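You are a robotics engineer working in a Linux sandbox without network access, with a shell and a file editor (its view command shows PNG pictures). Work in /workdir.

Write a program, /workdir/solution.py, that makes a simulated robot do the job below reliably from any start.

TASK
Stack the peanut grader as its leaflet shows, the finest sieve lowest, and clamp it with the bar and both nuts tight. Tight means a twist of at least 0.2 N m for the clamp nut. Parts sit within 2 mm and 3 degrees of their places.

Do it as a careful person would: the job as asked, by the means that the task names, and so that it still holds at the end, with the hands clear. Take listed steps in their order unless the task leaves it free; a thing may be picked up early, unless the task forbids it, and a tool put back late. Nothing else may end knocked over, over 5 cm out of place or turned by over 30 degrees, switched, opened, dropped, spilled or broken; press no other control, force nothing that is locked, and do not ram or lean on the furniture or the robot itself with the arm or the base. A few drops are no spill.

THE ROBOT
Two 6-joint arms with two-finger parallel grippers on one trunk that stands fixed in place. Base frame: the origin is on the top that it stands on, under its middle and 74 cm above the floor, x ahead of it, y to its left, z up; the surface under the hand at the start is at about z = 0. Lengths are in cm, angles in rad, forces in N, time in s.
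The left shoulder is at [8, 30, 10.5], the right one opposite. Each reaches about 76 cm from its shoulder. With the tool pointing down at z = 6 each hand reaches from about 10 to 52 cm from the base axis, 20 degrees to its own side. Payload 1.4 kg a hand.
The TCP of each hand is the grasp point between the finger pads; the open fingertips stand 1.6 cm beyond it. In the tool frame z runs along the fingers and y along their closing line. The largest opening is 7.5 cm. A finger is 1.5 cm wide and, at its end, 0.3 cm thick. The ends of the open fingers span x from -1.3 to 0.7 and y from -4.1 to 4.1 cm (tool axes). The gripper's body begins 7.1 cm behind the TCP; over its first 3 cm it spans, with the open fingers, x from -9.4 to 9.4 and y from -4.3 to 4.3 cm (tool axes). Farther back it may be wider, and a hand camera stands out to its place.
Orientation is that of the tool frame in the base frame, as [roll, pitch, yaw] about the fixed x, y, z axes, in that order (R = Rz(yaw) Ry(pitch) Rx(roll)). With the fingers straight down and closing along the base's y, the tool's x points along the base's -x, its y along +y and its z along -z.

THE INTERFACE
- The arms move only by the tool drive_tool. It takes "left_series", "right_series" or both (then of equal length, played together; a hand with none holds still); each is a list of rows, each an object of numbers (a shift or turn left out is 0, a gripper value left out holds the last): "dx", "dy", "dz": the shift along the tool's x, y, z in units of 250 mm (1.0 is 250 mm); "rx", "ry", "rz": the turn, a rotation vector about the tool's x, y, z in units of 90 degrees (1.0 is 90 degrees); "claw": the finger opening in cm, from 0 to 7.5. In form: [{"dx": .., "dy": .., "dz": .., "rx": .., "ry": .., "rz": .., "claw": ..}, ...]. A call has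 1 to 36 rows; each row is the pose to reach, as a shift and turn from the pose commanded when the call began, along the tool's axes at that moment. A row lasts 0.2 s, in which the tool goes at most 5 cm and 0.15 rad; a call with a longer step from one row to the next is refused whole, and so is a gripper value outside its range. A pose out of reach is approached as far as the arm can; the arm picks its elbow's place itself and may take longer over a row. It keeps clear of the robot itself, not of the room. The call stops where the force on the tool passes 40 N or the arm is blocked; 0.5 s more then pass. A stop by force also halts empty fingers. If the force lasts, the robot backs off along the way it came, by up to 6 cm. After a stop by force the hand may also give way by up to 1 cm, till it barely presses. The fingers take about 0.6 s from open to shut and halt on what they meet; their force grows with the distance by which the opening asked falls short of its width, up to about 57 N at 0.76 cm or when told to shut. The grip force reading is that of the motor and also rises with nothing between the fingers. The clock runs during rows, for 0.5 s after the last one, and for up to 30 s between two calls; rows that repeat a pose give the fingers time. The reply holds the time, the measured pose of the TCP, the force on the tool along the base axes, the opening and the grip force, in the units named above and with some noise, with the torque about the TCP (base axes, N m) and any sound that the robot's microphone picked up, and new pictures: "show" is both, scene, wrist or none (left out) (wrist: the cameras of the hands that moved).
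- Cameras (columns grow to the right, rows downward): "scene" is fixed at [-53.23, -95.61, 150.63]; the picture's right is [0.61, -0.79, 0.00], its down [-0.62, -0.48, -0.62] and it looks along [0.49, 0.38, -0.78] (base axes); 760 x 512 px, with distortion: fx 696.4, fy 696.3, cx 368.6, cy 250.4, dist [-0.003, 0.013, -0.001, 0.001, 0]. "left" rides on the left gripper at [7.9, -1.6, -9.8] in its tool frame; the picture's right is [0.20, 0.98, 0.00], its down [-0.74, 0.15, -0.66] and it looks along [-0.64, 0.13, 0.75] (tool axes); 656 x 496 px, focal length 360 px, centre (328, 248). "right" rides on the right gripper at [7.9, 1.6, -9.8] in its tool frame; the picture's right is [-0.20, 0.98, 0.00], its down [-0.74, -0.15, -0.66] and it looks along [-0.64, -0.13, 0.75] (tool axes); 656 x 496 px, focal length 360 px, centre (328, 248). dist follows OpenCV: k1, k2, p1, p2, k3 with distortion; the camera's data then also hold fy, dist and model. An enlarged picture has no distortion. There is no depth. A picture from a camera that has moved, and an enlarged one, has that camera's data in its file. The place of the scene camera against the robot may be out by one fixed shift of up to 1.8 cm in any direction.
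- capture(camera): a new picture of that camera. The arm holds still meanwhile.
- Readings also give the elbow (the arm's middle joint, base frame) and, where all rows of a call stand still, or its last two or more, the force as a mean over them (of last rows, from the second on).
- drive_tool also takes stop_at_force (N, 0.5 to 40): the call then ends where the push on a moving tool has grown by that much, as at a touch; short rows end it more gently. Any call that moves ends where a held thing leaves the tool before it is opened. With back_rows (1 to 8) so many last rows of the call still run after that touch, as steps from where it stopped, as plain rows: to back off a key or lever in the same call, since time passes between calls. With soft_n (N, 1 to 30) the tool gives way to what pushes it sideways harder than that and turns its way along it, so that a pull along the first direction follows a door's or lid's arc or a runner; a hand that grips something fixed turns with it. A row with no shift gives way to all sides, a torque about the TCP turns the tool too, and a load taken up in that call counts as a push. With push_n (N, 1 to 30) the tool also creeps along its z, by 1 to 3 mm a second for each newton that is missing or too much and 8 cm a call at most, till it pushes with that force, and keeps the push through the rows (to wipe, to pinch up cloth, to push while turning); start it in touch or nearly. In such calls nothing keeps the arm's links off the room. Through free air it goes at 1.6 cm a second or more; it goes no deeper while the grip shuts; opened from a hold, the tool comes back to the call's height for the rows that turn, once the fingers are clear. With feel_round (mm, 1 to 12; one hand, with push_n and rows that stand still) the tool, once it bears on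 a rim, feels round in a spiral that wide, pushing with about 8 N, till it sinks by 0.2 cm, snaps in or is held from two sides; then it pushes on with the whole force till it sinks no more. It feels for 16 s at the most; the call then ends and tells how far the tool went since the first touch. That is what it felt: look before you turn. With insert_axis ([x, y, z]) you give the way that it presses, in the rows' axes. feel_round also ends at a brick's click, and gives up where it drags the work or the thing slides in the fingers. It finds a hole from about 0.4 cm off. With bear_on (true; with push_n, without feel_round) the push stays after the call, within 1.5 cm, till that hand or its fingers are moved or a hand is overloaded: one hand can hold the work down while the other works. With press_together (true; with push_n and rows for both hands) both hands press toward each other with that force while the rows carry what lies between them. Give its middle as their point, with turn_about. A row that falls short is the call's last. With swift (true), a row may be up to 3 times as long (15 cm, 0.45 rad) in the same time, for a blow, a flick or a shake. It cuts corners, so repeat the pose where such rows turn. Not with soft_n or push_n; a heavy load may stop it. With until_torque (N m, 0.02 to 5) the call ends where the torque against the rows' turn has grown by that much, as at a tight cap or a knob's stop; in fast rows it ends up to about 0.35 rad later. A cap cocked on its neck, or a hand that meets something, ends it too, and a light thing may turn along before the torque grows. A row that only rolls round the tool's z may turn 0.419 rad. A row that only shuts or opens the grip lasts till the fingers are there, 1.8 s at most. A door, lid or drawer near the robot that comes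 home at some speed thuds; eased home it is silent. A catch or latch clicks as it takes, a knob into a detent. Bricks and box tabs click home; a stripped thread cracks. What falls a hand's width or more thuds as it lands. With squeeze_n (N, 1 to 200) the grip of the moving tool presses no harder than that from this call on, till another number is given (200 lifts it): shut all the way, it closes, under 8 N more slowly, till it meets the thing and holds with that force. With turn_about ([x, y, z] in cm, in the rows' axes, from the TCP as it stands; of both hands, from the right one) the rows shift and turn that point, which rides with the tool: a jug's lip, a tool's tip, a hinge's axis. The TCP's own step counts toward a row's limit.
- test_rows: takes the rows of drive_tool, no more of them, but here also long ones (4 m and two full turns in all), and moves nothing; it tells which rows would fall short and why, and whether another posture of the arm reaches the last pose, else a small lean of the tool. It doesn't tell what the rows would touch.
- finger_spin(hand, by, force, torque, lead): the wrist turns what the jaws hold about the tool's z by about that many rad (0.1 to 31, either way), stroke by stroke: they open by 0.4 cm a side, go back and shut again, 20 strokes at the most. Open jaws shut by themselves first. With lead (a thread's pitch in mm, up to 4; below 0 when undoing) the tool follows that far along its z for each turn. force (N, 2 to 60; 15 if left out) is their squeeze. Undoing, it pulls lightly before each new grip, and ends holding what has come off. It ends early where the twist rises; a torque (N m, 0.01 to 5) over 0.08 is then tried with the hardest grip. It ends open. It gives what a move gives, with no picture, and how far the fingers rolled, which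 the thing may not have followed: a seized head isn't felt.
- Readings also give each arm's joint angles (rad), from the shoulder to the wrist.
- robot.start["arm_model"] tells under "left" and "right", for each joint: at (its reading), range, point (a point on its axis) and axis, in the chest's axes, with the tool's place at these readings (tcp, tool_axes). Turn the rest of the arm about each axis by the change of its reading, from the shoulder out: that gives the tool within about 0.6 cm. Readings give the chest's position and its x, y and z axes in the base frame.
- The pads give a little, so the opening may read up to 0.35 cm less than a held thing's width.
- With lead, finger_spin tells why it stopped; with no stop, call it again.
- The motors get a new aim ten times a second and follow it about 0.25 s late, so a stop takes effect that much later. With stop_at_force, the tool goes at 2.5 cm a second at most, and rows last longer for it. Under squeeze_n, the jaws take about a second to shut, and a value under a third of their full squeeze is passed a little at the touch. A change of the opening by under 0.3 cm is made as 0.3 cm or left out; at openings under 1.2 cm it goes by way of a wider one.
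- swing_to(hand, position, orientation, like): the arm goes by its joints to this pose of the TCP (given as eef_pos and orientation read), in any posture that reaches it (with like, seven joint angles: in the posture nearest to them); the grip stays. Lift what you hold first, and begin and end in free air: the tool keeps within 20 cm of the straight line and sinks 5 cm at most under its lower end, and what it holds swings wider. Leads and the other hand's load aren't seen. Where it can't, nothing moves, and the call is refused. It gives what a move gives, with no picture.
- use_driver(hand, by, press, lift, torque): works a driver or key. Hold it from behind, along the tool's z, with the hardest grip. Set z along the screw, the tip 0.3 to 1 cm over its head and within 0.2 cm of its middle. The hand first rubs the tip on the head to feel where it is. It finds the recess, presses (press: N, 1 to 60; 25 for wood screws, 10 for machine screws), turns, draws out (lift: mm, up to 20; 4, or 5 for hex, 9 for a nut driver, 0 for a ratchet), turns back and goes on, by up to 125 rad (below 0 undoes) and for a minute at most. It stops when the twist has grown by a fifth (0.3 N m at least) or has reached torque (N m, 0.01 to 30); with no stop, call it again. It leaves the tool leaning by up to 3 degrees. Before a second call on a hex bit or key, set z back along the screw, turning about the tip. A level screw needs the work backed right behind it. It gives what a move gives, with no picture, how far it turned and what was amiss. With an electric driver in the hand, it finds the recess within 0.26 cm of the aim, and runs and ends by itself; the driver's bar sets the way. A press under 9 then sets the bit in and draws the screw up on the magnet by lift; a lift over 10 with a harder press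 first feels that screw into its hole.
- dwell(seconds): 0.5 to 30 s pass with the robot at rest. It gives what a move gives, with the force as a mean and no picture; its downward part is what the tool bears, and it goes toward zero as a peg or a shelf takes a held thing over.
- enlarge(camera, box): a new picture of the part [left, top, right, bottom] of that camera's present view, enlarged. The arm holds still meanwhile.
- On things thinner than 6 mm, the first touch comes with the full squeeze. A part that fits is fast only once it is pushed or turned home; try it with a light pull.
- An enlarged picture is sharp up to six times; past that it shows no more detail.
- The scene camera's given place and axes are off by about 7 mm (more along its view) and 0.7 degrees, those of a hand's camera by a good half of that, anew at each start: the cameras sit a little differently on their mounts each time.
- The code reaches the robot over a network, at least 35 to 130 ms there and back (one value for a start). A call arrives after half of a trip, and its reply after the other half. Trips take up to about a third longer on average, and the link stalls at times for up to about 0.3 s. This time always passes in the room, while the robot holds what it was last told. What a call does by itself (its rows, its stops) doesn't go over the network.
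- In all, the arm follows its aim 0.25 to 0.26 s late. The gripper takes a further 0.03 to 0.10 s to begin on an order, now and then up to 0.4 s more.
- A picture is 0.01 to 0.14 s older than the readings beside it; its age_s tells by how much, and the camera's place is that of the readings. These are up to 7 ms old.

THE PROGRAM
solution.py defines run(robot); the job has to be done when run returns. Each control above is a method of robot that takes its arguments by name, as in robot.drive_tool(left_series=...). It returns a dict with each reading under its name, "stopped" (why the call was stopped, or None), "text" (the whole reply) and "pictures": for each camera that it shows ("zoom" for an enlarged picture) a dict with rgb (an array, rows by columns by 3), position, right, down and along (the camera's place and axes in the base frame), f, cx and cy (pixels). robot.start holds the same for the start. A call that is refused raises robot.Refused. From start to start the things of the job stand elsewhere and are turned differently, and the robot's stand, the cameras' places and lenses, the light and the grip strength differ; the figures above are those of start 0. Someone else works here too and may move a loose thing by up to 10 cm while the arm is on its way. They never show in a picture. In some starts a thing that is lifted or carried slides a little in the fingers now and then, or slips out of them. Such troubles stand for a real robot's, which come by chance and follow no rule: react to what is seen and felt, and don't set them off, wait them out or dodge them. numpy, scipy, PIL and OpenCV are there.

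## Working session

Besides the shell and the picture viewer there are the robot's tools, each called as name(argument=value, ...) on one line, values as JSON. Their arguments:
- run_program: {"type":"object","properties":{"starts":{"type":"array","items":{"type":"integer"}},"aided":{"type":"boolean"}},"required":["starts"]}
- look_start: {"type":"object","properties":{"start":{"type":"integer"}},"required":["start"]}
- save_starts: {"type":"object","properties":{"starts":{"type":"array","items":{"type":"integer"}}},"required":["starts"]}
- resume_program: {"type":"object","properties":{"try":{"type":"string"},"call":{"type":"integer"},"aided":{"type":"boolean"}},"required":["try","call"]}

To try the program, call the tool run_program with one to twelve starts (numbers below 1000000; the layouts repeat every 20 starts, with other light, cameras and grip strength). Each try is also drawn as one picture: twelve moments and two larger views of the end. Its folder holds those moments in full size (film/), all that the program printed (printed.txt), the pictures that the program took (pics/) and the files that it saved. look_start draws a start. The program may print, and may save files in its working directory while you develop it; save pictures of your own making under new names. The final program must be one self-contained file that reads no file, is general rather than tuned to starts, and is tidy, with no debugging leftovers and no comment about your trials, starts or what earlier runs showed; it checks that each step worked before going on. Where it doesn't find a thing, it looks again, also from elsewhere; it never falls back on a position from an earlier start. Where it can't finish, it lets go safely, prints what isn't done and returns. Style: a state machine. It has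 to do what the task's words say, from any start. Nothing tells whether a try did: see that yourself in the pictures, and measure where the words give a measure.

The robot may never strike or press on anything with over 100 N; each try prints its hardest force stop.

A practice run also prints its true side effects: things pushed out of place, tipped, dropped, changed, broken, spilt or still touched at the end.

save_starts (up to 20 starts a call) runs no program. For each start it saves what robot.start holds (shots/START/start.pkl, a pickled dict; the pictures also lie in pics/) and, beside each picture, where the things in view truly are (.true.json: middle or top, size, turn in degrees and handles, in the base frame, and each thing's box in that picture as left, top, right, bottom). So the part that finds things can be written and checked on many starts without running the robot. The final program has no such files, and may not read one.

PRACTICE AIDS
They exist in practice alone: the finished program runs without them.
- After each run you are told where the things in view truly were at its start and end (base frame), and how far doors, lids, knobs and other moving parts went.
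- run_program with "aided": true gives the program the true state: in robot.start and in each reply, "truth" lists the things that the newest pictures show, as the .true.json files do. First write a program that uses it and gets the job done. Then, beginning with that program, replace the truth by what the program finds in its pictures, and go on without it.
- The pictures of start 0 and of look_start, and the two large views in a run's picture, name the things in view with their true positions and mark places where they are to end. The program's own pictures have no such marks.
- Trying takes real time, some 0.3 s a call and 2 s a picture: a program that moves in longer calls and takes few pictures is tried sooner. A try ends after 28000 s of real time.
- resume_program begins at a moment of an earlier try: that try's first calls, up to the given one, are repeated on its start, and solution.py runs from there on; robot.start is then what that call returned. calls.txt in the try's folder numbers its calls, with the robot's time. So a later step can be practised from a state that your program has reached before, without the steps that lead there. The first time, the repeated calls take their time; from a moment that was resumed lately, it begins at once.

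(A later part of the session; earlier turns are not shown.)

```bash
cd /workdir; cat src/40_plans.py
```

```text
# ---------------------------------------------------------------------------------------------------
# Choosing grips

LEANS = np.arange(10, 76, 5) * DEG
HOVER, RETREAT = 5.0, 2.5
DESCENT = np.outer([HOVER, 2, 0], UP)
GOOD_ROOM, LEAST_ROOM = 2.2, 0.3
TUMBLED = 35 * DEG


@dataclass
class Transfer:
    """One pick and place. The goal is the thing's seat, or a stop on the way where the grip can change.

    Lean, side and heading give the grip at the pick; hold is the tool's pose at the goal, in the goal's axes.
    """
    name: str
    arm: "Arm"
    lean: float
    side: float
    heading: float
    goal: np.ndarray
    hold: np.ndarray
    final: bool
    troubles: int = 0


@dataclass
class Stroke:
    """The arc of headings along which a hand turns a nut down."""
    arm: "Arm"
    lean: float
    first: float
    last: float
    merit: float

    def tools(self, nut):
        count = int((self.first - self.last) / (6 * DEG)) + 2
        return grip_pose(NUTS[0], nut, np.linspace(self.first, self.last, count), self.lean)


def is_ring(name):
    return name in STACK[:-1]


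def grip_opening(name):
    return 2.4 if is_ring(name) else 3.3 if name == "bar" else 4.6


def release_opening(name):
    return 1.6 if is_ring(name) else 3.3 if name == "bar" else 4.2


def grip_pose(name, frame, heading, lean, side=0.0):
    """The tool's pose for a grip: on a ring's wall to one side, on the bar at or before its middle, else centred."""
    fingers = leaning(0.0, lean)
    pad = fingers @ ([-0.5, 0, 0.4] if is_ring(name) else [0, 0, 1.1])
    lowest = np.minimum((fingers @ [0.6, 0, 1.6])[..., 2], (fingers @ [-0.4, 0, 1.6])[..., 2])
    ahead, aside = (3.0 * side, 0.0) if name == "bar" else (0.0, WALL_MIDDLE * side)
    within = pose(fingers, vector(ahead - pad[..., 0], aside, (1.25 if name in STACK else 0.27) - lowest))
    return pose(upright(frame[:3, 2]) @ turn(2, heading), frame[:3, 3]) @ within


def tumbled_grip(frame, heading, lean):
    """The tool's pose for a grip across the head of a nut that does not stand upright."""
    if np.sin(slant(frame)) > 0.3:
        heading = heading + wrap(bearing(frame[:3, 2]) - heading, np.pi)
    fingers = leaning(heading, lean)
    place = apply(frame, 0.9 * UP) - fingers @ [0, 0, 1.0]
    ground = apply(frame, np.vstack(SHAPES[NUTS[0]].edges)[:, :3])[:, 2].min()
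    lowest = place[..., 2] + np.minimum((fingers @ [0.6, 0, 1.6])[..., 2], (fingers @ [-0.4, 0, 1.6])[..., 2])
    return pose(fingers, place + np.maximum(ground + 0.2 - lowest, 0)[..., None] * UP)


def leans_for(name):
    """The leans of a grip; the bar is not held so that the camera sees it just end on."""
    return LEANS[np.abs(LEANS - 57 * DEG) > 10 * DEG] if name == "bar" else LEANS


def sides_for(name):
    return np.array([1.0, -1.0] if is_ring(name) else [0.0, -1.0, 1.0] if name == "bar" else [0.0])


def headings_for(name, frame, step):
    if name == "bar":
        return wrap(bearing(upright(frame[:3, 2]).T @ frame[:3, 0]) + np.array([0, np.pi]))
    return np.arange(-165, 166, step) * DEG


def beside(hand, tools):
    """The shift of the held bar that uncovers the studs to the hand's camera."""
    return 2.6 * SIDE[hand] * tools[..., :3, 1] * [1, 1, 0]


def approach(name, hand, tools, side, stand):
    """Shifts from the tool's pose at a seat, in the order in which the thing comes in; the last is the hand's way out."""
    if name not in STACK:
        aside = beside(hand, tools) * (name == "bar")
        tip = (POST_TOP - SHOULDER - (0 if name == "bar" else BAR_HEIGHT)) * UP
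        return np.stack([aside + tip + 1.8 * UP, aside + tip + 0.8 * UP, 0 * aside + tip, 0 * aside,
                         0 * aside + (RETREAT + (name in NUTS)) * UP], -2)
    way = side * (tools[..., :3, 1] @ stand[:3, 1]) if is_ring(name) else tools[..., :3, 2] @ stand[:3, 1]
    out = -np.sign(way + 1e-9)[..., None] * stand[:3, 1] * (-1 if is_ring(name) else 1)
    return np.stack([far * out + high * UP for far, high in ((11.5, 3.2), (7.5, 3.0), (3.5, 2.4), (0, 1.8), (0, 0), (0, RETREAT))], -2)


def grip_table(world, name, frame, seat=False, step=5):
    """The room that each grip (arm, lean, side) has on a thing at this pose, and its best heading."""
    world, headings = world.supposing(name, None if seat else frame), headings_for(name, frame, step)
    lean, side, heading = np.meshgrid(leans_for(name), sides_for(name), headings, indexing="ij")
    tools = grip_pose(name, frame, heading, lean, side)
    touch = world.bearers(frame) | {name}
    opening = release_opening(name) if seat else grip_opening(name)
    rooms, best = [], []
    for arm in world.arms.values():
        shifts = approach(name, arm.hand, tools, side, world.things["stand"]) if seat else DESCENT
        room = world.clearance(arm, shifted(tools[..., None, :, :], shifts), opening, touch=touch)
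        room = np.minimum(room.min(-1), GOOD_ROOM + 1)
        if seat and name in NUTS:
            room = np.min([np.roll(room, back, -1) for back in range(13)], axis=0)
        askew = np.abs(wrap(heading - bearing(frame[:3, 3] - arm_base(arm.hand))))
        merit = np.minimum(room, GOOD_ROOM) + 0.2 * (room - GOOD_ROOM - 1) - 0.1 * askew
        rooms.append(merit.max(-1) + 0.4)
        best.append(headings[merit.argmax(-1)])
    return np.array(rooms), np.array(best)


def free_spots(world, name, count):
    """Poses on the board where a thing could be put down, the roomiest first."""
    board, shape = world.things["board"], SHAPES[name]
    along, across, yaw = grid(np.arange(-30, 31, 5), np.arange(-12, 13, 4), [0] if shape.round else np.arange(6) * np.pi / 6)
    spots = board @ flat(along, across, BOARD_TOP, yaw)
    points = apply(spots, shape.balls[:, :3])
    room = np.full(len(spots), 7.0)
    for other, frame in world.things.items():
        if other not in (name, "board"):
            room = np.minimum(room, distance(SHAPES[other].solids, frame, points).min(1))
    score = room - 0.08 * norm(spots[:, :2, 3] - [30, 0]) + RANDOM.uniform(0, 2, len(spots))
    return [spots[i] for i in np.argsort(-score) if room[i] > 2.5][:count]


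def stops_for(world, name):
    """Where a thing can rest while the grip changes. On top of the stack, bar and nuts can be taken from the side."""
    stops = free_spots(world, name, 30 if name == "bar" else 10)
    if name == "bar":
        across = bearing(world.things["stand"][:3, 0])
        knob = world.things["lid"][:3, 3] + LID_HEIGHT * UP
        stops += [flat(*knob, across + angle * DEG) for angle in range(40, 141, 10)]
    if name in NUTS:
        stops.append(shifted(world.things["bar"], BAR_HEIGHT * UP))
    return stops


def plan_transfer(world, name, seats, toll=0.3, failures=()):
    """The first step of the roomiest way to bring a thing to one of the seats.

    Each stop counts as toll less room; grips like those of transfers that failed count as less roomy, too.
    """
    best_lean = (40 if name == "bar" else 35 if name in NUTS else 20) * DEG
    liking = -0.8 * np.abs(leans_for(name) - best_lean)[:, None] - 0.3 * (sides_for(name) > 0) * (name == "bar")
    hands, leans, sides = np.meshgrid(list(world.arms), leans_for(name), sides_for(name), indexing="ij")
    grudge = sum(((hands == old.arm.hand) * (0.15 + 0.35 * (np.abs(leans - old.lean) < 7 * DEG) * (sides == old.side))
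                  for old in failures if old.name == name), np.zeros(leans.shape))
    frames = [world.things[name]] + seats
    tables = [grip_table(world, name, frame, seat=index > 0) for index, frame in enumerate(frames)]

    def link(first, second):
        rooms = np.minimum(tables[first][0], tables[second][0])
        rooms = np.where(rooms < LEAST_ROOM, rooms - 1000, rooms - grudge)
        merit = rooms + 0.1 * (tables[first][0] + tables[second][0]) + liking
        choice = np.unravel_index(merit.argmax(), merit.shape)
        return rooms[choice], choice

    worth = {index: np.inf for index in range(1, len(frames))}
    if max(link(0, index)[0] for index in worth) < 1.3:
        frames += stops_for(world, name)
        tables += [grip_table(world, name, frame, step=15) for frame in frames[len(tables):]]
        for _ in range(2):
            worth |= {stop: max(min(link(stop, onward)[0], value) for onward, value in worth.items()) - toll
                      for stop in range(len(seats) + 1, len(frames))}
    goal = max(worth, key=lambda index: min(link(0, index)[0] - toll * (index > len(seats)), worth[index]))
    room, choice = link(0, goal)
    if room < -500:
        raise Trouble(f"no grip reaches the {name}")
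    arm, lean, side = list(world.arms.values())[choice[0]], leans_for(name)[choice[1]], sides_for(name)[choice[2]]
    hold = inverse(frames[goal]) @ grip_pose(name, frames[goal], tables[goal][1][choice], lean, side)
    return Transfer(name, arm, lean, side, tables[0][1][choice], frames[goal], hold, goal <= len(seats))


def plan_righting(world, name):
    """A transfer that pitches a tumbled nut as near to upright as the hand can, and sets it down to fall flat."""
    frame, spots = world.things[name], np.array(free_spots(world, name, 8))
    heading, lean = grid(np.arange(-150, 151, 15) * DEG, np.arange(-35, 56, 5) * DEG)
    picks, fingers = tumbled_grip(frame, heading, lean), leaning(heading, lean)
    places = pose(fingers, spots[:, None, :3, 3] + 1.3 * UP - fingers @ [0, 0, 1.0])
    tilts = np.arccos(np.clip(frame[:3, 2] @ picks[:, :3, :3] @ fingers[:, 2].T, -1, 1))
    best, plan = -np.inf, None
    for arm in world.arms.values():
        at_pick, at_place = (world.clearance(arm, shifted(tools[..., None, :, :], DESCENT), grip_opening(name),
                                             touch={name}).min(-1) for tools in (picks, places))
        rooms = np.minimum(at_pick[:, None], at_place.max(0))
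        merit = np.where(rooms > LEAST_ROOM, np.minimum(rooms, 1.5) - np.maximum(tilts, 0.3) / (15 * DEG), -np.inf)
        merit += RANDOM.uniform(0, 0.1, len(lean))
        pick, place = np.unravel_index(merit.argmax(), merit.shape)
        if merit[pick, place] > best:
            spot, hold = at_place[:, place].argmax(), inverse(frame) @ picks[pick]
            goal = places[spot, place] @ inverse(hold)
            goal = shifted(goal, (BOARD_TOP - apply(goal, np.vstack(SHAPES[name].edges)[:, :3])[:, 2].min()) * UP)
            best, plan = merit[pick, place], Transfer(name, arm, lean[pick], 0.0, heading[pick], goal, hold, False)
    if plan is None:
        raise Trouble(f"no grip reaches the tumbled {name}")
    return plan


def clamped(load):
    """The load's pose nearest to the one noted that the shut fingers allow: square between them, and centred."""
    frame = load.frame
    for axis in (2, 0) if load.name == "bar" else (2,):
        along = frame[:3, axis]
        frame = nudged(frame, np.r_[0, 0, 0, np.cross(along, along * [1, 0, 1] / norm(along * [1, 0, 1]))])
    return shifted(frame, [0, np.sign(frame[1, 3]) * WALL_MIDDLE * is_ring(load.name) - frame[1, 3], 0])


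def tool_for(load, goal, hold):
    """The tool's pose that brings the load to a goal, held about as planned."""
    yaw = bearing((hold @ load.frame)[:3, 0])
    return goal @ flat(0, 0, 0, yaw if SHAPES[load.name].round else np.pi * np.round(yaw / np.pi)) @ inverse(load.frame)


def orbit(tool, frame, angles):
    """The tool's poses as it turns about a frame's z axis."""
    return frame @ flat(0, 0, 0, angles) @ inverse(frame) @ tool


def best_stroke(world, arms, leans, nut):
    """The long and roomy stroke that turns a nut down best."""
    headings = np.arange(-165, 166, 5) * DEG
    tools = grip_pose(NUTS[0], nut, *np.meshgrid(headings, leans))
    strokes = []
    for arm in arms:
        rooms = np.min([world.clearance(arm, shifted(tools, rise * UP), release_opening(NUTS[0]), touch=set(world.things))
                        for rise in (0, 1.5)], axis=0)
        for lean, room in zip(leans, rooms):
            for count in range(5, 27):
                least = np.lib.stride_tricks.sliding_window_view(room, count).min(1)
                start = least.argmax()
                merit = 3 * min(least[start], 1.6) + 0.2 * least[start] + 0.12 * count - 3 * abs(lean - 35 * DEG)
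                if least[start] > LEAST_ROOM:
                    strokes.append(Stroke(arm, lean, headings[start + count - 1], headings[start], merit))
    if not strokes:
        raise Trouble("no hand has room to turn the nut")
    return max(strokes, key=lambda stroke: stroke.merit)


def view_poses(world, arm, target, nearest, farthest, opening):
    """Tool poses with room to spare from which the hand's camera has a point in view below the fingers."""
    count = 1500
    radial = bearing(target - arm_base(arm.hand))
    rot = leaning(radial + RANDOM.uniform(-1.6, 1.6, count), RANDOM.uniform(-10, 50, count) * DEG,
                  RANDOM.uniform(-0.3, 0.3, count))
    rays = vector(RANDOM.uniform(-0.25, 0.25, count), RANDOM.uniform(-0.38, -0.15, count), 1)
    within = apply(arm.mount, rays * RANDOM.uniform(nearest, farthest, (count, 1)))
    tools = pose(rot, target - (rot @ within[..., None])[..., 0])
    return tools[(world.clearance(arm, tools, opening) > 3.5) & (tools[:, 2, 3] > 9)]


def clarity(shot, points, cameras=None):
    """How well a shot shows each point on the table, from 0 to 1, or would if it were taken from other cameras' poses."""
    cameras = shot.camera if cameras is None else cameras
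    rays = cameras[..., None, :3, 3] - points
    shown = shot.shows(apply(shot.camera @ inverse(cameras), points).reshape(-1, 3)).reshape(rays.shape[:-1])
    return shown * ramp(rays[..., 2] / norm(rays), 0.3, 0.75) * np.minimum(1, 0.11 * shot.focal / norm(rays))


def plan_sweep(world, places, shots, count):
    """Arms and tool poses whose pictures add most to what the shots show of some places."""
    options, views = [], []
    for arm in world.arms.values():
        params = RANDOM.uniform([12, -5, 9, -2.2, -0.4, -0.5], [48, 52, 34, 2.2, 0.9, 0.5], (5000, 6))
        tools = from_params(params * [1, SIDE[arm.hand], 1, 1, 1, 1])
        tools = tools[joint_margin(joints_for(arm.hand, tools)) > 0.1]
        tools = tools[world.clearance(arm, tools, arm.opening) > 3.0]
        options += [(arm, tool) for tool in tools]
        views.append(clarity(arm.shot(arm.robot.start["pictures"][arm.hand]), places, tools @ arm.mount))
    views, chosen = np.vstack(views), []
    cover = sum((clarity(shot, places) for shot in shots), np.zeros(len(places)))
    eyes = np.array([(tool @ arm.mount)[:3, 3] for arm, tool in options])
    while len(chosen) < count and views.any():
        best = (-np.expm1(-2 * views) @ np.exp(-2 * cover)).argmax()
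        chosen.append(options[best])
        cover += views[best]
        views[norm(eyes - eyes[best]) < 8] = 0
    return sorted(chosen, key=lambda option: (option[0].hand, to_params(option[1])[3]))


def rest_pose(world, arm):
    """A pose out of the other arm's way, swung as far outward as there is room."""
    height = 18.0 if "board" in world.things else 28.0
    swing = SIDE[arm.hand] * np.array([45, 35, 25, 15, 5, 0, -10]) * DEG
    tools = pose(leaning(swing, (height - 3) * 1.3 * DEG), arm_base(arm.hand) + vector(30 * np.cos(swing), 30 * np.sin(swing), height - 10.5))
    return tools[np.argmax(np.minimum(world.clearance(arm, tools, 2.4), 3.0))]
```

```bash
cd /workdir; cat lib/barlog.sh; W=170 lib/barlog.sh 039_start66 | head -150
```

```text
#!/bin/bash
# the bar part of a log, with the last fit of each sight
awk '/^reach bar/{f=1} /^reach first/{f=0} f' /workdir/runs/$1*/log.txt | grep -v settle | cut -c1-${W:-150}
reach bar [290] t=537 cpu=58 real=766
    plan bar left lean 40 side -1.0 pick -112 place [-17.36  40.  ] final False goal [44.28 -0.21 19.15] slant 0
        fit 683 s109 bar ev 1.17 cl 1.96 m 0.87 seen 0.77 step [ 0.14 -0.3  -0.37] [-0.07 -0.36  0.53]
        fit 684 s109 bar ev 1.17 cl 1.95 m 0.88 seen 0.77 step [ 0.02 -0.   -0.18] [-1.17  0.26 -0.05]
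        fit 685 s109 bar ev 1.17 cl 1.98 m 0.90 seen 0.77 step [-0.01 -0.07 -0.04] [-0.28 -0.31 -0.05]
        fit 686 s109 first nut ev -1.00 cl -1.00 m 0.00 seen 0.00 step [0. 0. 0.] [0. 0. 0.]
        fit 687 s109 second nut ev 1.14 cl 2.16 m 0.72 seen 1.00 step [ 0.19 -0.78  0.7 ] [0.81 0.19 0.  ]
grasp bar [293] t=547 cpu=59 real=775
        fit 688 s110 bar ev 1.35 cl 2.44 m 0.93 seen 0.95 step [0.08 0.19 0.08] [ 0.3  -0.5  -0.05]
        fit 689 s110 bar ev 1.35 cl 2.49 m 0.95 seen 0.95 step [ 0.01  0.03 -0.09] [-0.63  0.29  0.02]
    shut [297] 2.31
        fit 690 s111 bar ev 0.99 cl 1.70 m 0.85 seen 0.73 step [ 0.   -0.04  0.01] [ 0.27 -0.18 -0.01]
carry bar [299] t=555 cpu=59 real=782
        fit 691 s112 bar ev 1.12 cl 1.83 m 0.86 seen 0.73 step [-0. -0. -0.] [-0.02  0.    0.01]
        fit 692 s112 bar ev 1.12 cl 1.79 m 0.81 seen 0.73 step [-0.02  0.01  0.01] [-0.18  0.01 -0.13]
        fit 693 s112 posts+ ev 1.17 cl 1.30 m 0.75 seen 0.53 step [ 0.07  0.21 -0.07] [0.16 0.17 0.26]
    sight [301] [ 0.29  0.19 -2.35] [ 0.13 -0.32  0.3 ] load [-1.64 -0.    3.84] F [0.1, -1.8, 2.1] TRUE [ 0.15 -0.49 20.25] tilt 0
align bar [301] t=562 cpu=60 real=791
        fit 694 s113 bar ev 1.13 cl 1.83 m 0.84 seen 0.73 step [-0.  0.  0.] [-0.12 -0.02 -0.14]
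        fit 695 s113 bar ev 1.12 cl 1.82 m 0.84 seen 0.73 step [-0.02  0.01  0.01] [-0.21  0.   -0.16]
        fit 696 s113 posts+ ev 1.19 cl 1.31 m 0.76 seen 0.53 step [ 0.07  0.21 -0.06] [0.2  0.13 0.28]
    sight [302] [ 0.29  0.19 -2.34] [ 0.2  -0.29  0.41] load [-1.64 -0.01  3.82] F [-0.6, -0.9, 2.2] TRUE [ 0.15 -0.49 20.25] tilt 0
        fit 697 s114 bar ev 1.17 cl 1.82 m 0.84 seen 0.73 step [-0.  0. -0.] [-0.02  0.07 -0.11]
        fit 698 s114 bar ev 1.18 cl 1.83 m 0.83 seen 0.74 step [ 0.01  0.01 -0.01] [-0.19  0.12 -0.12]
        fit 699 s114 stand+ ev 1.31 cl 1.21 m 0.78 seen 0.45 step [ 0.09  0.22 -0.  ] [0.2  0.01 0.59]
    sight [309] [-0.01  0.05 -0.4 ] [ 0.16 -0.26  0.2 ] load [-1.63 -0.    3.83] F [-0.5, 0.8, -2.6] TRUE [-0.08 -0.21 18.25] tilt 0
lower bar [309] t=571 cpu=60 real=804
        fit 700 s115 bar ev 1.19 cl 1.80 m 0.83 seen 0.73 step [-0.    0.01  0.  ] [-0.09  0.06 -0.09]
        fit 701 s115 bar ev 1.19 cl 1.83 m 0.85 seen 0.73 step [-0.02  0.01  0.01] [-0.18  0.12 -0.08]
        fit 702 s115 posts+ ev 1.41 cl 1.42 m 0.71 seen 0.59 step [0.02 0.03 0.04] [ 0.02 -0.1   0.51]
    sight [311] [-0.27 -0.   -0.05] [ 0.15  0.49 -0.16] load [-1.61 -0.    3.81] F [6.8, -5.4, 3.4] TRUE [-0.11  0.09 17.95] tilt 0
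    relax [311] twist -0.08 F [6.8, -5.4, 3.4] grip 52.4
release bar [312] t=575 cpu=61 real=817
        fit 703 s116 bar ev 1.40 cl 2.47 m 0.89 seen 0.99 step [-0.04 -0.03 -0.1 ] [ 0.41  0.44 -0.03]
reach bar [315] t=579 cpu=61 real=822
    plan bar right lean 70 side -1.0 pick -17 place [82.87 70.  ] final True goal [44.34 -0.24 19.2 ] slant 0
        fit 704 s117 bar ev 1.04 cl 1.72 m 0.73 seen 0.87 step [-0.03 -0.04  0.07] [-0.19 -0.09 -0.16]
        fit 705 s117 first nut ev -1.00 cl -1.00 m 0.00 seen 0.00 step [0. 0. 0.] [0. 0. 0.]
        fit 706 s117 second nut ev -1.00 cl -1.00 m 0.00 seen 0.00 step [0. 0. 0.] [0. 0. 0.]
grasp bar [319] t=593 cpu=62 real=834
        fit 707 s118 bar ev 0.85 cl 2.46 m 0.96 seen 1.00 step [-0.07 -0.63  0.05] [ 0.11  0.13 -3.51]
    shut [323] 2.33
        fit 708 s119 bar ev 0.85 cl 1.64 m 0.79 seen 0.84 step [ 0.16 -0.02 -0.29] [ 1.23  2.93 -1.14]
        fit 709 s119 bar ev 0.87 cl 1.66 m 0.80 seen 0.84 step [ 0.21 -0.05 -0.28] [ 1.19  3.02 -1.09]
carry bar [325] t=601 cpu=62 real=851
        fit 710 s120 bar ev 0.88 cl 1.57 m 0.74 seen 0.84 step [-0.01  0.01 -0.01] [-0.03  0.12 -0.86]
        fit 711 s120 bar ev 0.89 cl 1.57 m 0.74 seen 0.84 step [-0.01  0.02 -0.01] [-0.04  0.17 -0.87]
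        fit 712 s120 bar ev 0.89 cl 1.60 m 0.77 seen 0.84 step [-0.01  0.02 -0.01] [-0.03  0.23 -0.89]
        fit 713 s120 bar ev 0.89 cl 1.62 m 0.78 seen 0.84 step [-0.01  0.01 -0.01] [-0.01  0.32 -0.91]
        fit 714 s120 posts+ ev 0.13 cl 0.51 m 0.50 seen 0.42 step [ 0.01 -0.01 -0.13] [0.15 0.67 0.45]
        fit 715 s120 posts+ ev 0.18 cl 0.56 m 0.58 seen 0.39 step [-0.12  0.01 -0.11] [0.33 1.13 0.63]
        fit 716 s120 stand+ ev 0.15 cl 0.15 m 0.22 seen 0.33 step [-4.06  1.17  2.34] [ 0.24 -0.65 -4.04]
        fit 717 s120 stand+ ev 0.19 cl 0.18 m 0.24 seen 0.36 step [0.88 0.11 0.14] [-0.6  -0.29 -5.23]
        fit 718 s120 stand+ ev 0.39 cl 0.18 m 0.25 seen 0.21 step [ 1.05  1.51 -0.21] [ 0.23  0.99 -0.05]
        fit 719 s120 stand+ ev -0.05 cl 0.07 m 0.25 seen 0.20 step [-0.2  -0.09  0.01] [ 0.54 -0.91 -0.53]
        fit 720 s120 stand+ ev 0.05 cl 0.09 m 0.25 seen 0.21 step [-0.81 -0.17 -0.06] [ 1.52  0.25 -0.66]
        fit 721 s120 stand+ ev 0.27 cl 0.16 m 0.26 seen 0.21 step [-0.19  0.13  0.03] [0.45 0.22 0.64]
        fit 722 s120 stand+ ev 0.52 cl 0.24 m 0.35 seen 0.17 step [ 0.41 -1.   -2.05] [ 0.17 -1.43 -2.82]
        fit 723 s120 stand+ ev 0.54 cl 0.25 m 0.29 seen 0.21 step [-0.    0.35  0.31] [-2.91  0.71  0.74]
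        fit 724 s120 stand+ ev 0.11 cl 0.14 m 0.39 seen 0.15 step [-5.3   1.14 -0.52] [ 0.17 -3.32  0.9 ]
        fit 725 s120 stand+ ev 0.19 cl 0.12 m 0.25 seen 0.16 step [ 0.21  0.28 -0.03] [-1.53  1.11  0.51]
    sight [327] [-2.56  0.23 -4.1 ] [-0.25 -0.36 -0.11] load [ 0.31 -0.04  4.57] F [-8.2, 0.9, -6.2] TRUE [-0.15  2.4  22.15] tilt 0
align bar [327] t=608 cpu=64 real=863
        fit 726 s121 bar ev 0.86 cl 1.62 m 0.78 seen 0.84 step [-0.01  0.01 -0.  ] [-0.05  0.12 -0.83]
        fit 727 s121 bar ev 0.87 cl 1.64 m 0.79 seen 0.84 step [-0.01  0.01  0.  ] [-0.05  0.17 -0.86]
        fit 728 s121 bar ev 0.87 cl 1.65 m 0.80 seen 0.84 step [-0.01  0.01  0.  ] [-0.04  0.22 -0.88]
        fit 729 s121 bar ev 0.89 cl 1.62 m 0.74 seen 0.85 step [0.07 0.19 0.09] [-0.51  0.08 -0.58]
        fit 730 s121 posts+ ev 0.12 cl 0.50 m 0.51 seen 0.41 step [ 0.01 -0.11 -0.12] [0.1  0.58 0.27]
        fit 731 s121 posts+ ev 0.16 cl 0.56 m 0.58 seen 0.41 step [-0.06  0.01 -0.12] [0.2  0.89 0.46]
        fit 732 s121 stand+ ev 0.20 cl 0.20 m 0.26 seen 0.32 step [-4.46  1.11  2.31] [ 1.17  0.75 -4.24]
        fit 733 s121 stand+ ev 0.12 cl 0.17 m 0.26 seen 0.28 step [-0.55  0.69  0.12] [0.44 0.65 5.03]
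        fit 734 s121 stand+ ev 0.20 cl 0.13 m 0.23 seen 0.22 step [ 1.35  0.95 -0.1 ] [-0.08 -1.12  2.12]
        fit 735 s121 stand+ ev 0.31 cl 0.18 m 0.28 seen 0.21 step [-0.67 -0.17  0.09] [ 0.8  -0.06  2.06]
        fit 736 s121 stand+ ev 0.14 cl 0.10 m 0.20 seen 0.20 step [-0.89 -0.57 -0.22] [ 0.02 -0.   -0.63]
        fit 737 s121 stand+ ev 0.35 cl 0.18 m 0.28 seen 0.21 step [-0.29 -0.09  0.06] [0.5  0.39 2.1 ]
        fit 738 s121 stand+ ev 0.26 cl 0.22 m 0.32 seen 0.23 step [ 0.68  0.73 -1.71] [-3.56  0.26 -6.01]
        fit 739 s121 stand+ ev 0.46 cl 0.28 m 0.33 seen 0.24 step [ 0.33 -0.04 -0.15] [-1.62 -0.88  0.54]
        fit 740 s121 stand+ ev -0.30 cl 0.08 m 0.29 seen 0.31 step [0.22 0.47 0.67] [-0.58 -0.87 -4.62]
        fit 741 s121 stand+ ev -0.30 cl 0.10 m 0.33 seen 0.32 step [ 0.04  0.07 -0.  ] [-0.01 -0.08 -0.58]
  TROUBLE the stand is out of sight
recover bar [328] t=611 cpu=65 real=868
        fit 742 s122 bar ev 0.85 cl 1.58 m 0.76 seen 0.84 step [-0.01  0.    0.  ] [-0.    0.11 -0.78]
        fit 743 s122 bar ev 0.86 cl 1.61 m 0.77 seen 0.84 step [-0.01 -0.01 -0.  ] [ 0.01  0.16 -0.81]
        fit 744 s122 bar ev 0.86 cl 1.63 m 0.79 seen 0.84 step [-0.02 -0.03 -0.01] [ 0.04  0.19 -0.85]
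        fit 745 s122 bar ev 0.86 cl 1.65 m 0.80 seen 0.84 step [-0.03 -0.04 -0.01] [ 0.07  0.2  -0.88]
carry bar [330] t=615 cpu=66 real=874
        fit 746 s123 bar ev 0.89 cl 1.70 m 0.83 seen 0.84 step [-0.01  0.01  0.  ] [ 0.06  0.14 -0.82]
        fit 747 s123 bar ev 0.89 cl 1.70 m 0.83 seen 0.84 step [-0.01  0.03  0.01] [ 0.04  0.19 -0.83]
        fit 748 s123 posts+ ev 0.21 cl 0.63 m 0.56 seen 0.45 step [ 0.05  0.05 -0.05] [0.22 0.37 0.67]
        fit 749 s123 posts+ ev 0.22 cl 0.64 m 0.56 seen 0.45 step [-0.02  0.05 -0.04] [0.3  0.55 0.51]
        fit 750 s123 stand+ ev 0.13 cl 0.17 m 0.27 seen 0.27 step [-3.84  1.1   2.28] [ 1.21 -1.44  2.33]
        fit 751 s123 stand+ ev 0.14 cl 0.18 m 0.29 seen 0.28 step [-0.31  0.17  0.03] [0.05 0.81 0.09]
        fit 752 s123 stand+ ev 0.09 cl 0.10 m 0.26 seen 0.19 step [ 0.9   0.48 -0.1 ] [ 0.85 -0.44 -0.92]
        fit 753 s123 stand+ ev 0.12 cl 0.11 m 0.23 seen 0.22 step [ 0.21  1.05 -0.03] [-0.73  0.5   0.63]
        fit 754 s123 stand+ ev 0.32 cl 0.17 m 0.27 seen 0.21 step [-1.22 -0.84 -0.08] [ 0.56 -0.38  1.36]
        fit 755 s123 stand+ ev 0.39 cl 0.18 m 0.24 seen 0.22 step [ 0.27  0.09 -0.03] [-0.54  0.05  0.55]
        fit 756 s123 stand+ ev 0.54 cl 0.24 m 0.29 seen 0.21 step [ 0.25  0.61 -1.97] [ 1.02 -0.45 -4.49]
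        fit 757 s123 stand+ ev 0.63 cl 0.28 m 0.24 seen 0.24 step [-0.21 -0.06  0.34] [-2.41  1.86 -2.25]
        fit 758 s123 stand+ ev -0.31 cl 0.08 m 0.27 seen 0.33 step [0.1  0.57 0.77] [-0.33 -0.59 -3.93]
        fit 759 s123 stand+ ev -0.29 cl 0.09 m 0.27 seen 0.33 step [-0.02  0.15  0.  ] [ 0.56  0.07 -1.39]
    sight [332] [-2.59  0.35 -3.96] [0.32 0.14 0.14] load [ 0.33 -0.03  4.54] F [7.1, 1.2, 2.9] TRUE [ 0.04  2.52 21.95] tilt 0
align bar [332] t=618 cpu=67 real=880
        fit 760 s124 bar ev 0.89 cl 1.70 m 0.82 seen 0.84 step [-0.01  0.01  0.  ] [-0.01  0.13 -0.8 ]
        fit 761 s124 bar ev 0.90 cl 1.71 m 0.82 seen 0.84 step [-0.01  0.03  0.01] [-0.05  0.16 -0.81]
        fit 762 s124 posts+ ev 0.23 cl 0.67 m 0.61 seen 0.45 step [ 0.03 -0.01 -0.04] [0.19 0.44 0.62]
        fit 763 s124 posts+ ev 0.24 cl 0.66 m 0.59 seen 0.45 step [-0.06  0.03 -0.04] [0.27 0.73 0.58]
        fit 764 s124 stand+ ev 0.43 cl 0.25 m 0.38 seen 0.19 step [ 1.27  4.11 -0.76] [-2.8  -1.38  0.67]
        fit 765 s124 stand+ ev 0.51 cl 0.30 m 0.44 seen 0.18 step [-0.1   0.83 -0.11] [ 2.08 -0.67  1.26]
        fit 766 s124 stand+ ev 0.19 cl 0.14 m 0.29 seen 0.21 step [ 1.1   0.56 -0.13] [-0.36 -0.43  1.05]
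        fit 767 s124 stand+ ev 0.35 cl 0.18 m 0.25 seen 0.22 step [-0.46  0.18  0.1 ] [1.04 0.58 0.81]
        fit 768 s124 stand+ ev -0.06 cl 0.05 m 0.22 seen 0.22 step [-0.63 -0.3   0.  ] [ 1.15 -0.26 -1.03]
        fit 769 s124 stand+ ev 0.21 cl 0.15 m 0.27 seen 0.21 step [-0.49 -0.85 -0.1 ] [-0.37  0.31  1.8 ]
        fit 770 s124 stand+ ev 0.54 cl 0.26 m 0.34 seen 0.19 step [-0.18 -1.89 -1.6 ] [-0.3  -0.46 -2.43]
        fit 771 s124 stand+ ev 0.59 cl 0.33 m 0.38 seen 0.24 step [-0.03  0.27  0.19] [-3.81  2.16 -3.16]
        fit 772 s124 stand+ ev -0.29 cl 0.09 m 0.26 seen 0.33 step [0.08 0.67 0.77] [ 0.09 -0.5  -5.41]
        fit 773 s124 stand+ ev -0.29 cl 0.08 m 0.26 seen 0.33 step [-0.03 -0.03  0.  ] [ 0.04  0.01 -0.15]
  TROUBLE the stand is out of sight
recover bar [333] t=620 cpu=69 real=885
        fit 774 s125 bar ev 0.86 cl 1.68 m 0.82 seen 0.84 step [-0.01  0.    0.  ] [-0.    0.16 -0.75]
        fit 775 s125 bar ev 0.89 cl 1.68 m 0.81 seen 0.84 step [-0.02 -0.01  0.02] [-0.14  0.38 -0.79]
carry bar [335] t=624 cpu=70 real=892
        fit 776 s126 bar ev 0.89 cl 1.69 m 0.81 seen 0.84 step [-0.01  0.01  0.  ] [ 0.03  0.08 -0.77]
        fit 777 s126 bar ev 0.89 cl 1.69 m 0.81 seen 0.84 step [-0.01  0.01  0.01] [ 0.05  0.1  -0.81]
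        fit 778 s126 posts+ ev 0.18 cl 0.59 m 0.54 seen 0.44 step [0.01 0.01 0.02] [0.31 0.5  0.55]
        fit 779 s126 posts+ ev 0.87 cl 0.73 m 0.49 seen 0.46 step [ 0.95  3.65 -0.6 ] [-1.03 -0.87 -0.14]
    sight [337] [-2.02  4.28 -4.63] [-0.95 -1.51  0.25] load [ 0.3  -0.02  4.56] F [8.0, 1.6, 1.7] TRUE [-0.06  2.51 21.95] tilt 0
align bar [337] t=627 cpu=70 real=896
        fit 780 s127 bar ev 0.90 cl 1.61 m 0.74 seen 0.84 step [-0.02  0.01  0.  ] [-0.04  0.14 -0.77]
        fit 781 s127 bar ev 0.90 cl 1.63 m 0.76 seen 0.84 step [-0.02  0.02  0.  ] [-0.05  0.16 -0.79]
        fit 782 s127 bar ev 0.93 cl 1.62 m 0.72 seen 0.85 step [0.05 0.17 0.09] [-0.52 -0.41 -0.5 ]
        fit 783 s127 bar ev 0.90 cl 1.63 m 0.76 seen 0.84 step [-0.03  0.01 -0.  ] [-0.04  0.14 -0.83]
        fit 784 s127 posts+ ev 0.41 cl 0.51 m 0.38 seen 0.46 step [-0.36 -0.31 -0.31] [-0.11  0.42 -0.46]
        fit 785 s127 posts+ ev 0.79 cl 0.64 m 0.44 seen 0.44 step [ 0.27  0.81 -0.57] [-0.98 -0.92  0.27]
        fit 786 s127 stand+ ev 0.55 cl 0.33 m 0.50 seen 0.19 step [ 0.57  0.32 -0.58] [-0.9  -1.89  0.15]
        fit 787 s127 stand+ ev 0.65 cl 0.36 m 0.49 seen 0.18 step [ 0.04  0.36 -0.04] [ 0.14 -0.01 -0.04]
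        fit 788 s127 stand+ ev 0.20 cl 0.16 m 0.25 seen 0.26 step [-2.17 -1.44 -0.2 ] [ 0.3  -2.33  3.93]
        fit 789 s127 stand+ ev 0.21 cl 0.16 m 0.25 seen 0.27 step [-0.09 -0.13  0.02] [-0.12  0.13 -0.04]
        fit 790 s127 stand+ ev 0.52 cl 0.29 m 0.27 seen 0.28 step [-0.52  0.32 -1.49] [-2.79  3.3  -2.79]
        fit 791 s127 stand+ ev 0.31 cl 0.26 m 0.31 seen 0.28 step [ 0.14 -0.26  0.12] [-3.15 -0.18 -0.6 ]
        fit 792 s127 stand+ ev 0.55 cl 0.29 m 0.28 seen 0.28 step [ 1.03 -0.32 -1.72] [-4.56  4.95  0.38]
        fit 793 s127 stand+ ev 0.44 cl 0.29 m 0.32 seen 0.29 step [-0.29  0.02  0.16] [-2.56  1.38  0.68]
        fit 794 s127 stand+ ev 0.10 cl 0.10 m 0.20 seen 0.26 step [ 0.25  0.79 -0.25] [ 1.05 -1.65  8.02]
        fit 795 s127 stand+ ev 0.00 cl 0.07 m 0.20 seen 0.25 step [ 0.34  0.37 -0.02] [ 0.26  1.32 -1.57]
  TROUBLE the stand is out of sight
recover bar [338] t=628 cpu=72 real=900
    relax [341] twist -0.13 F [-1.5, -0.4, 2.0] grip 52.4
reach bar [344] t=640 cpu=72 real=921
    plan bar right lean 70 side -1.0 pick 42 place [82.66 70.  ] final True goal [45.03  2.74 19.2 ] slant 0
        fit 796 s128 bar ev 0.51 cl 0.74 m 0.43 seen 0.84 step [-0.82  1.03  0.26] [-0.    0.26  3.86]
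        fit 797 s128 bar ev 0.81 cl 0.89 m 0.46 seen 0.65 step [-0.41 -0.62 -1.41] [-10.37   6.35  -0.12]
```

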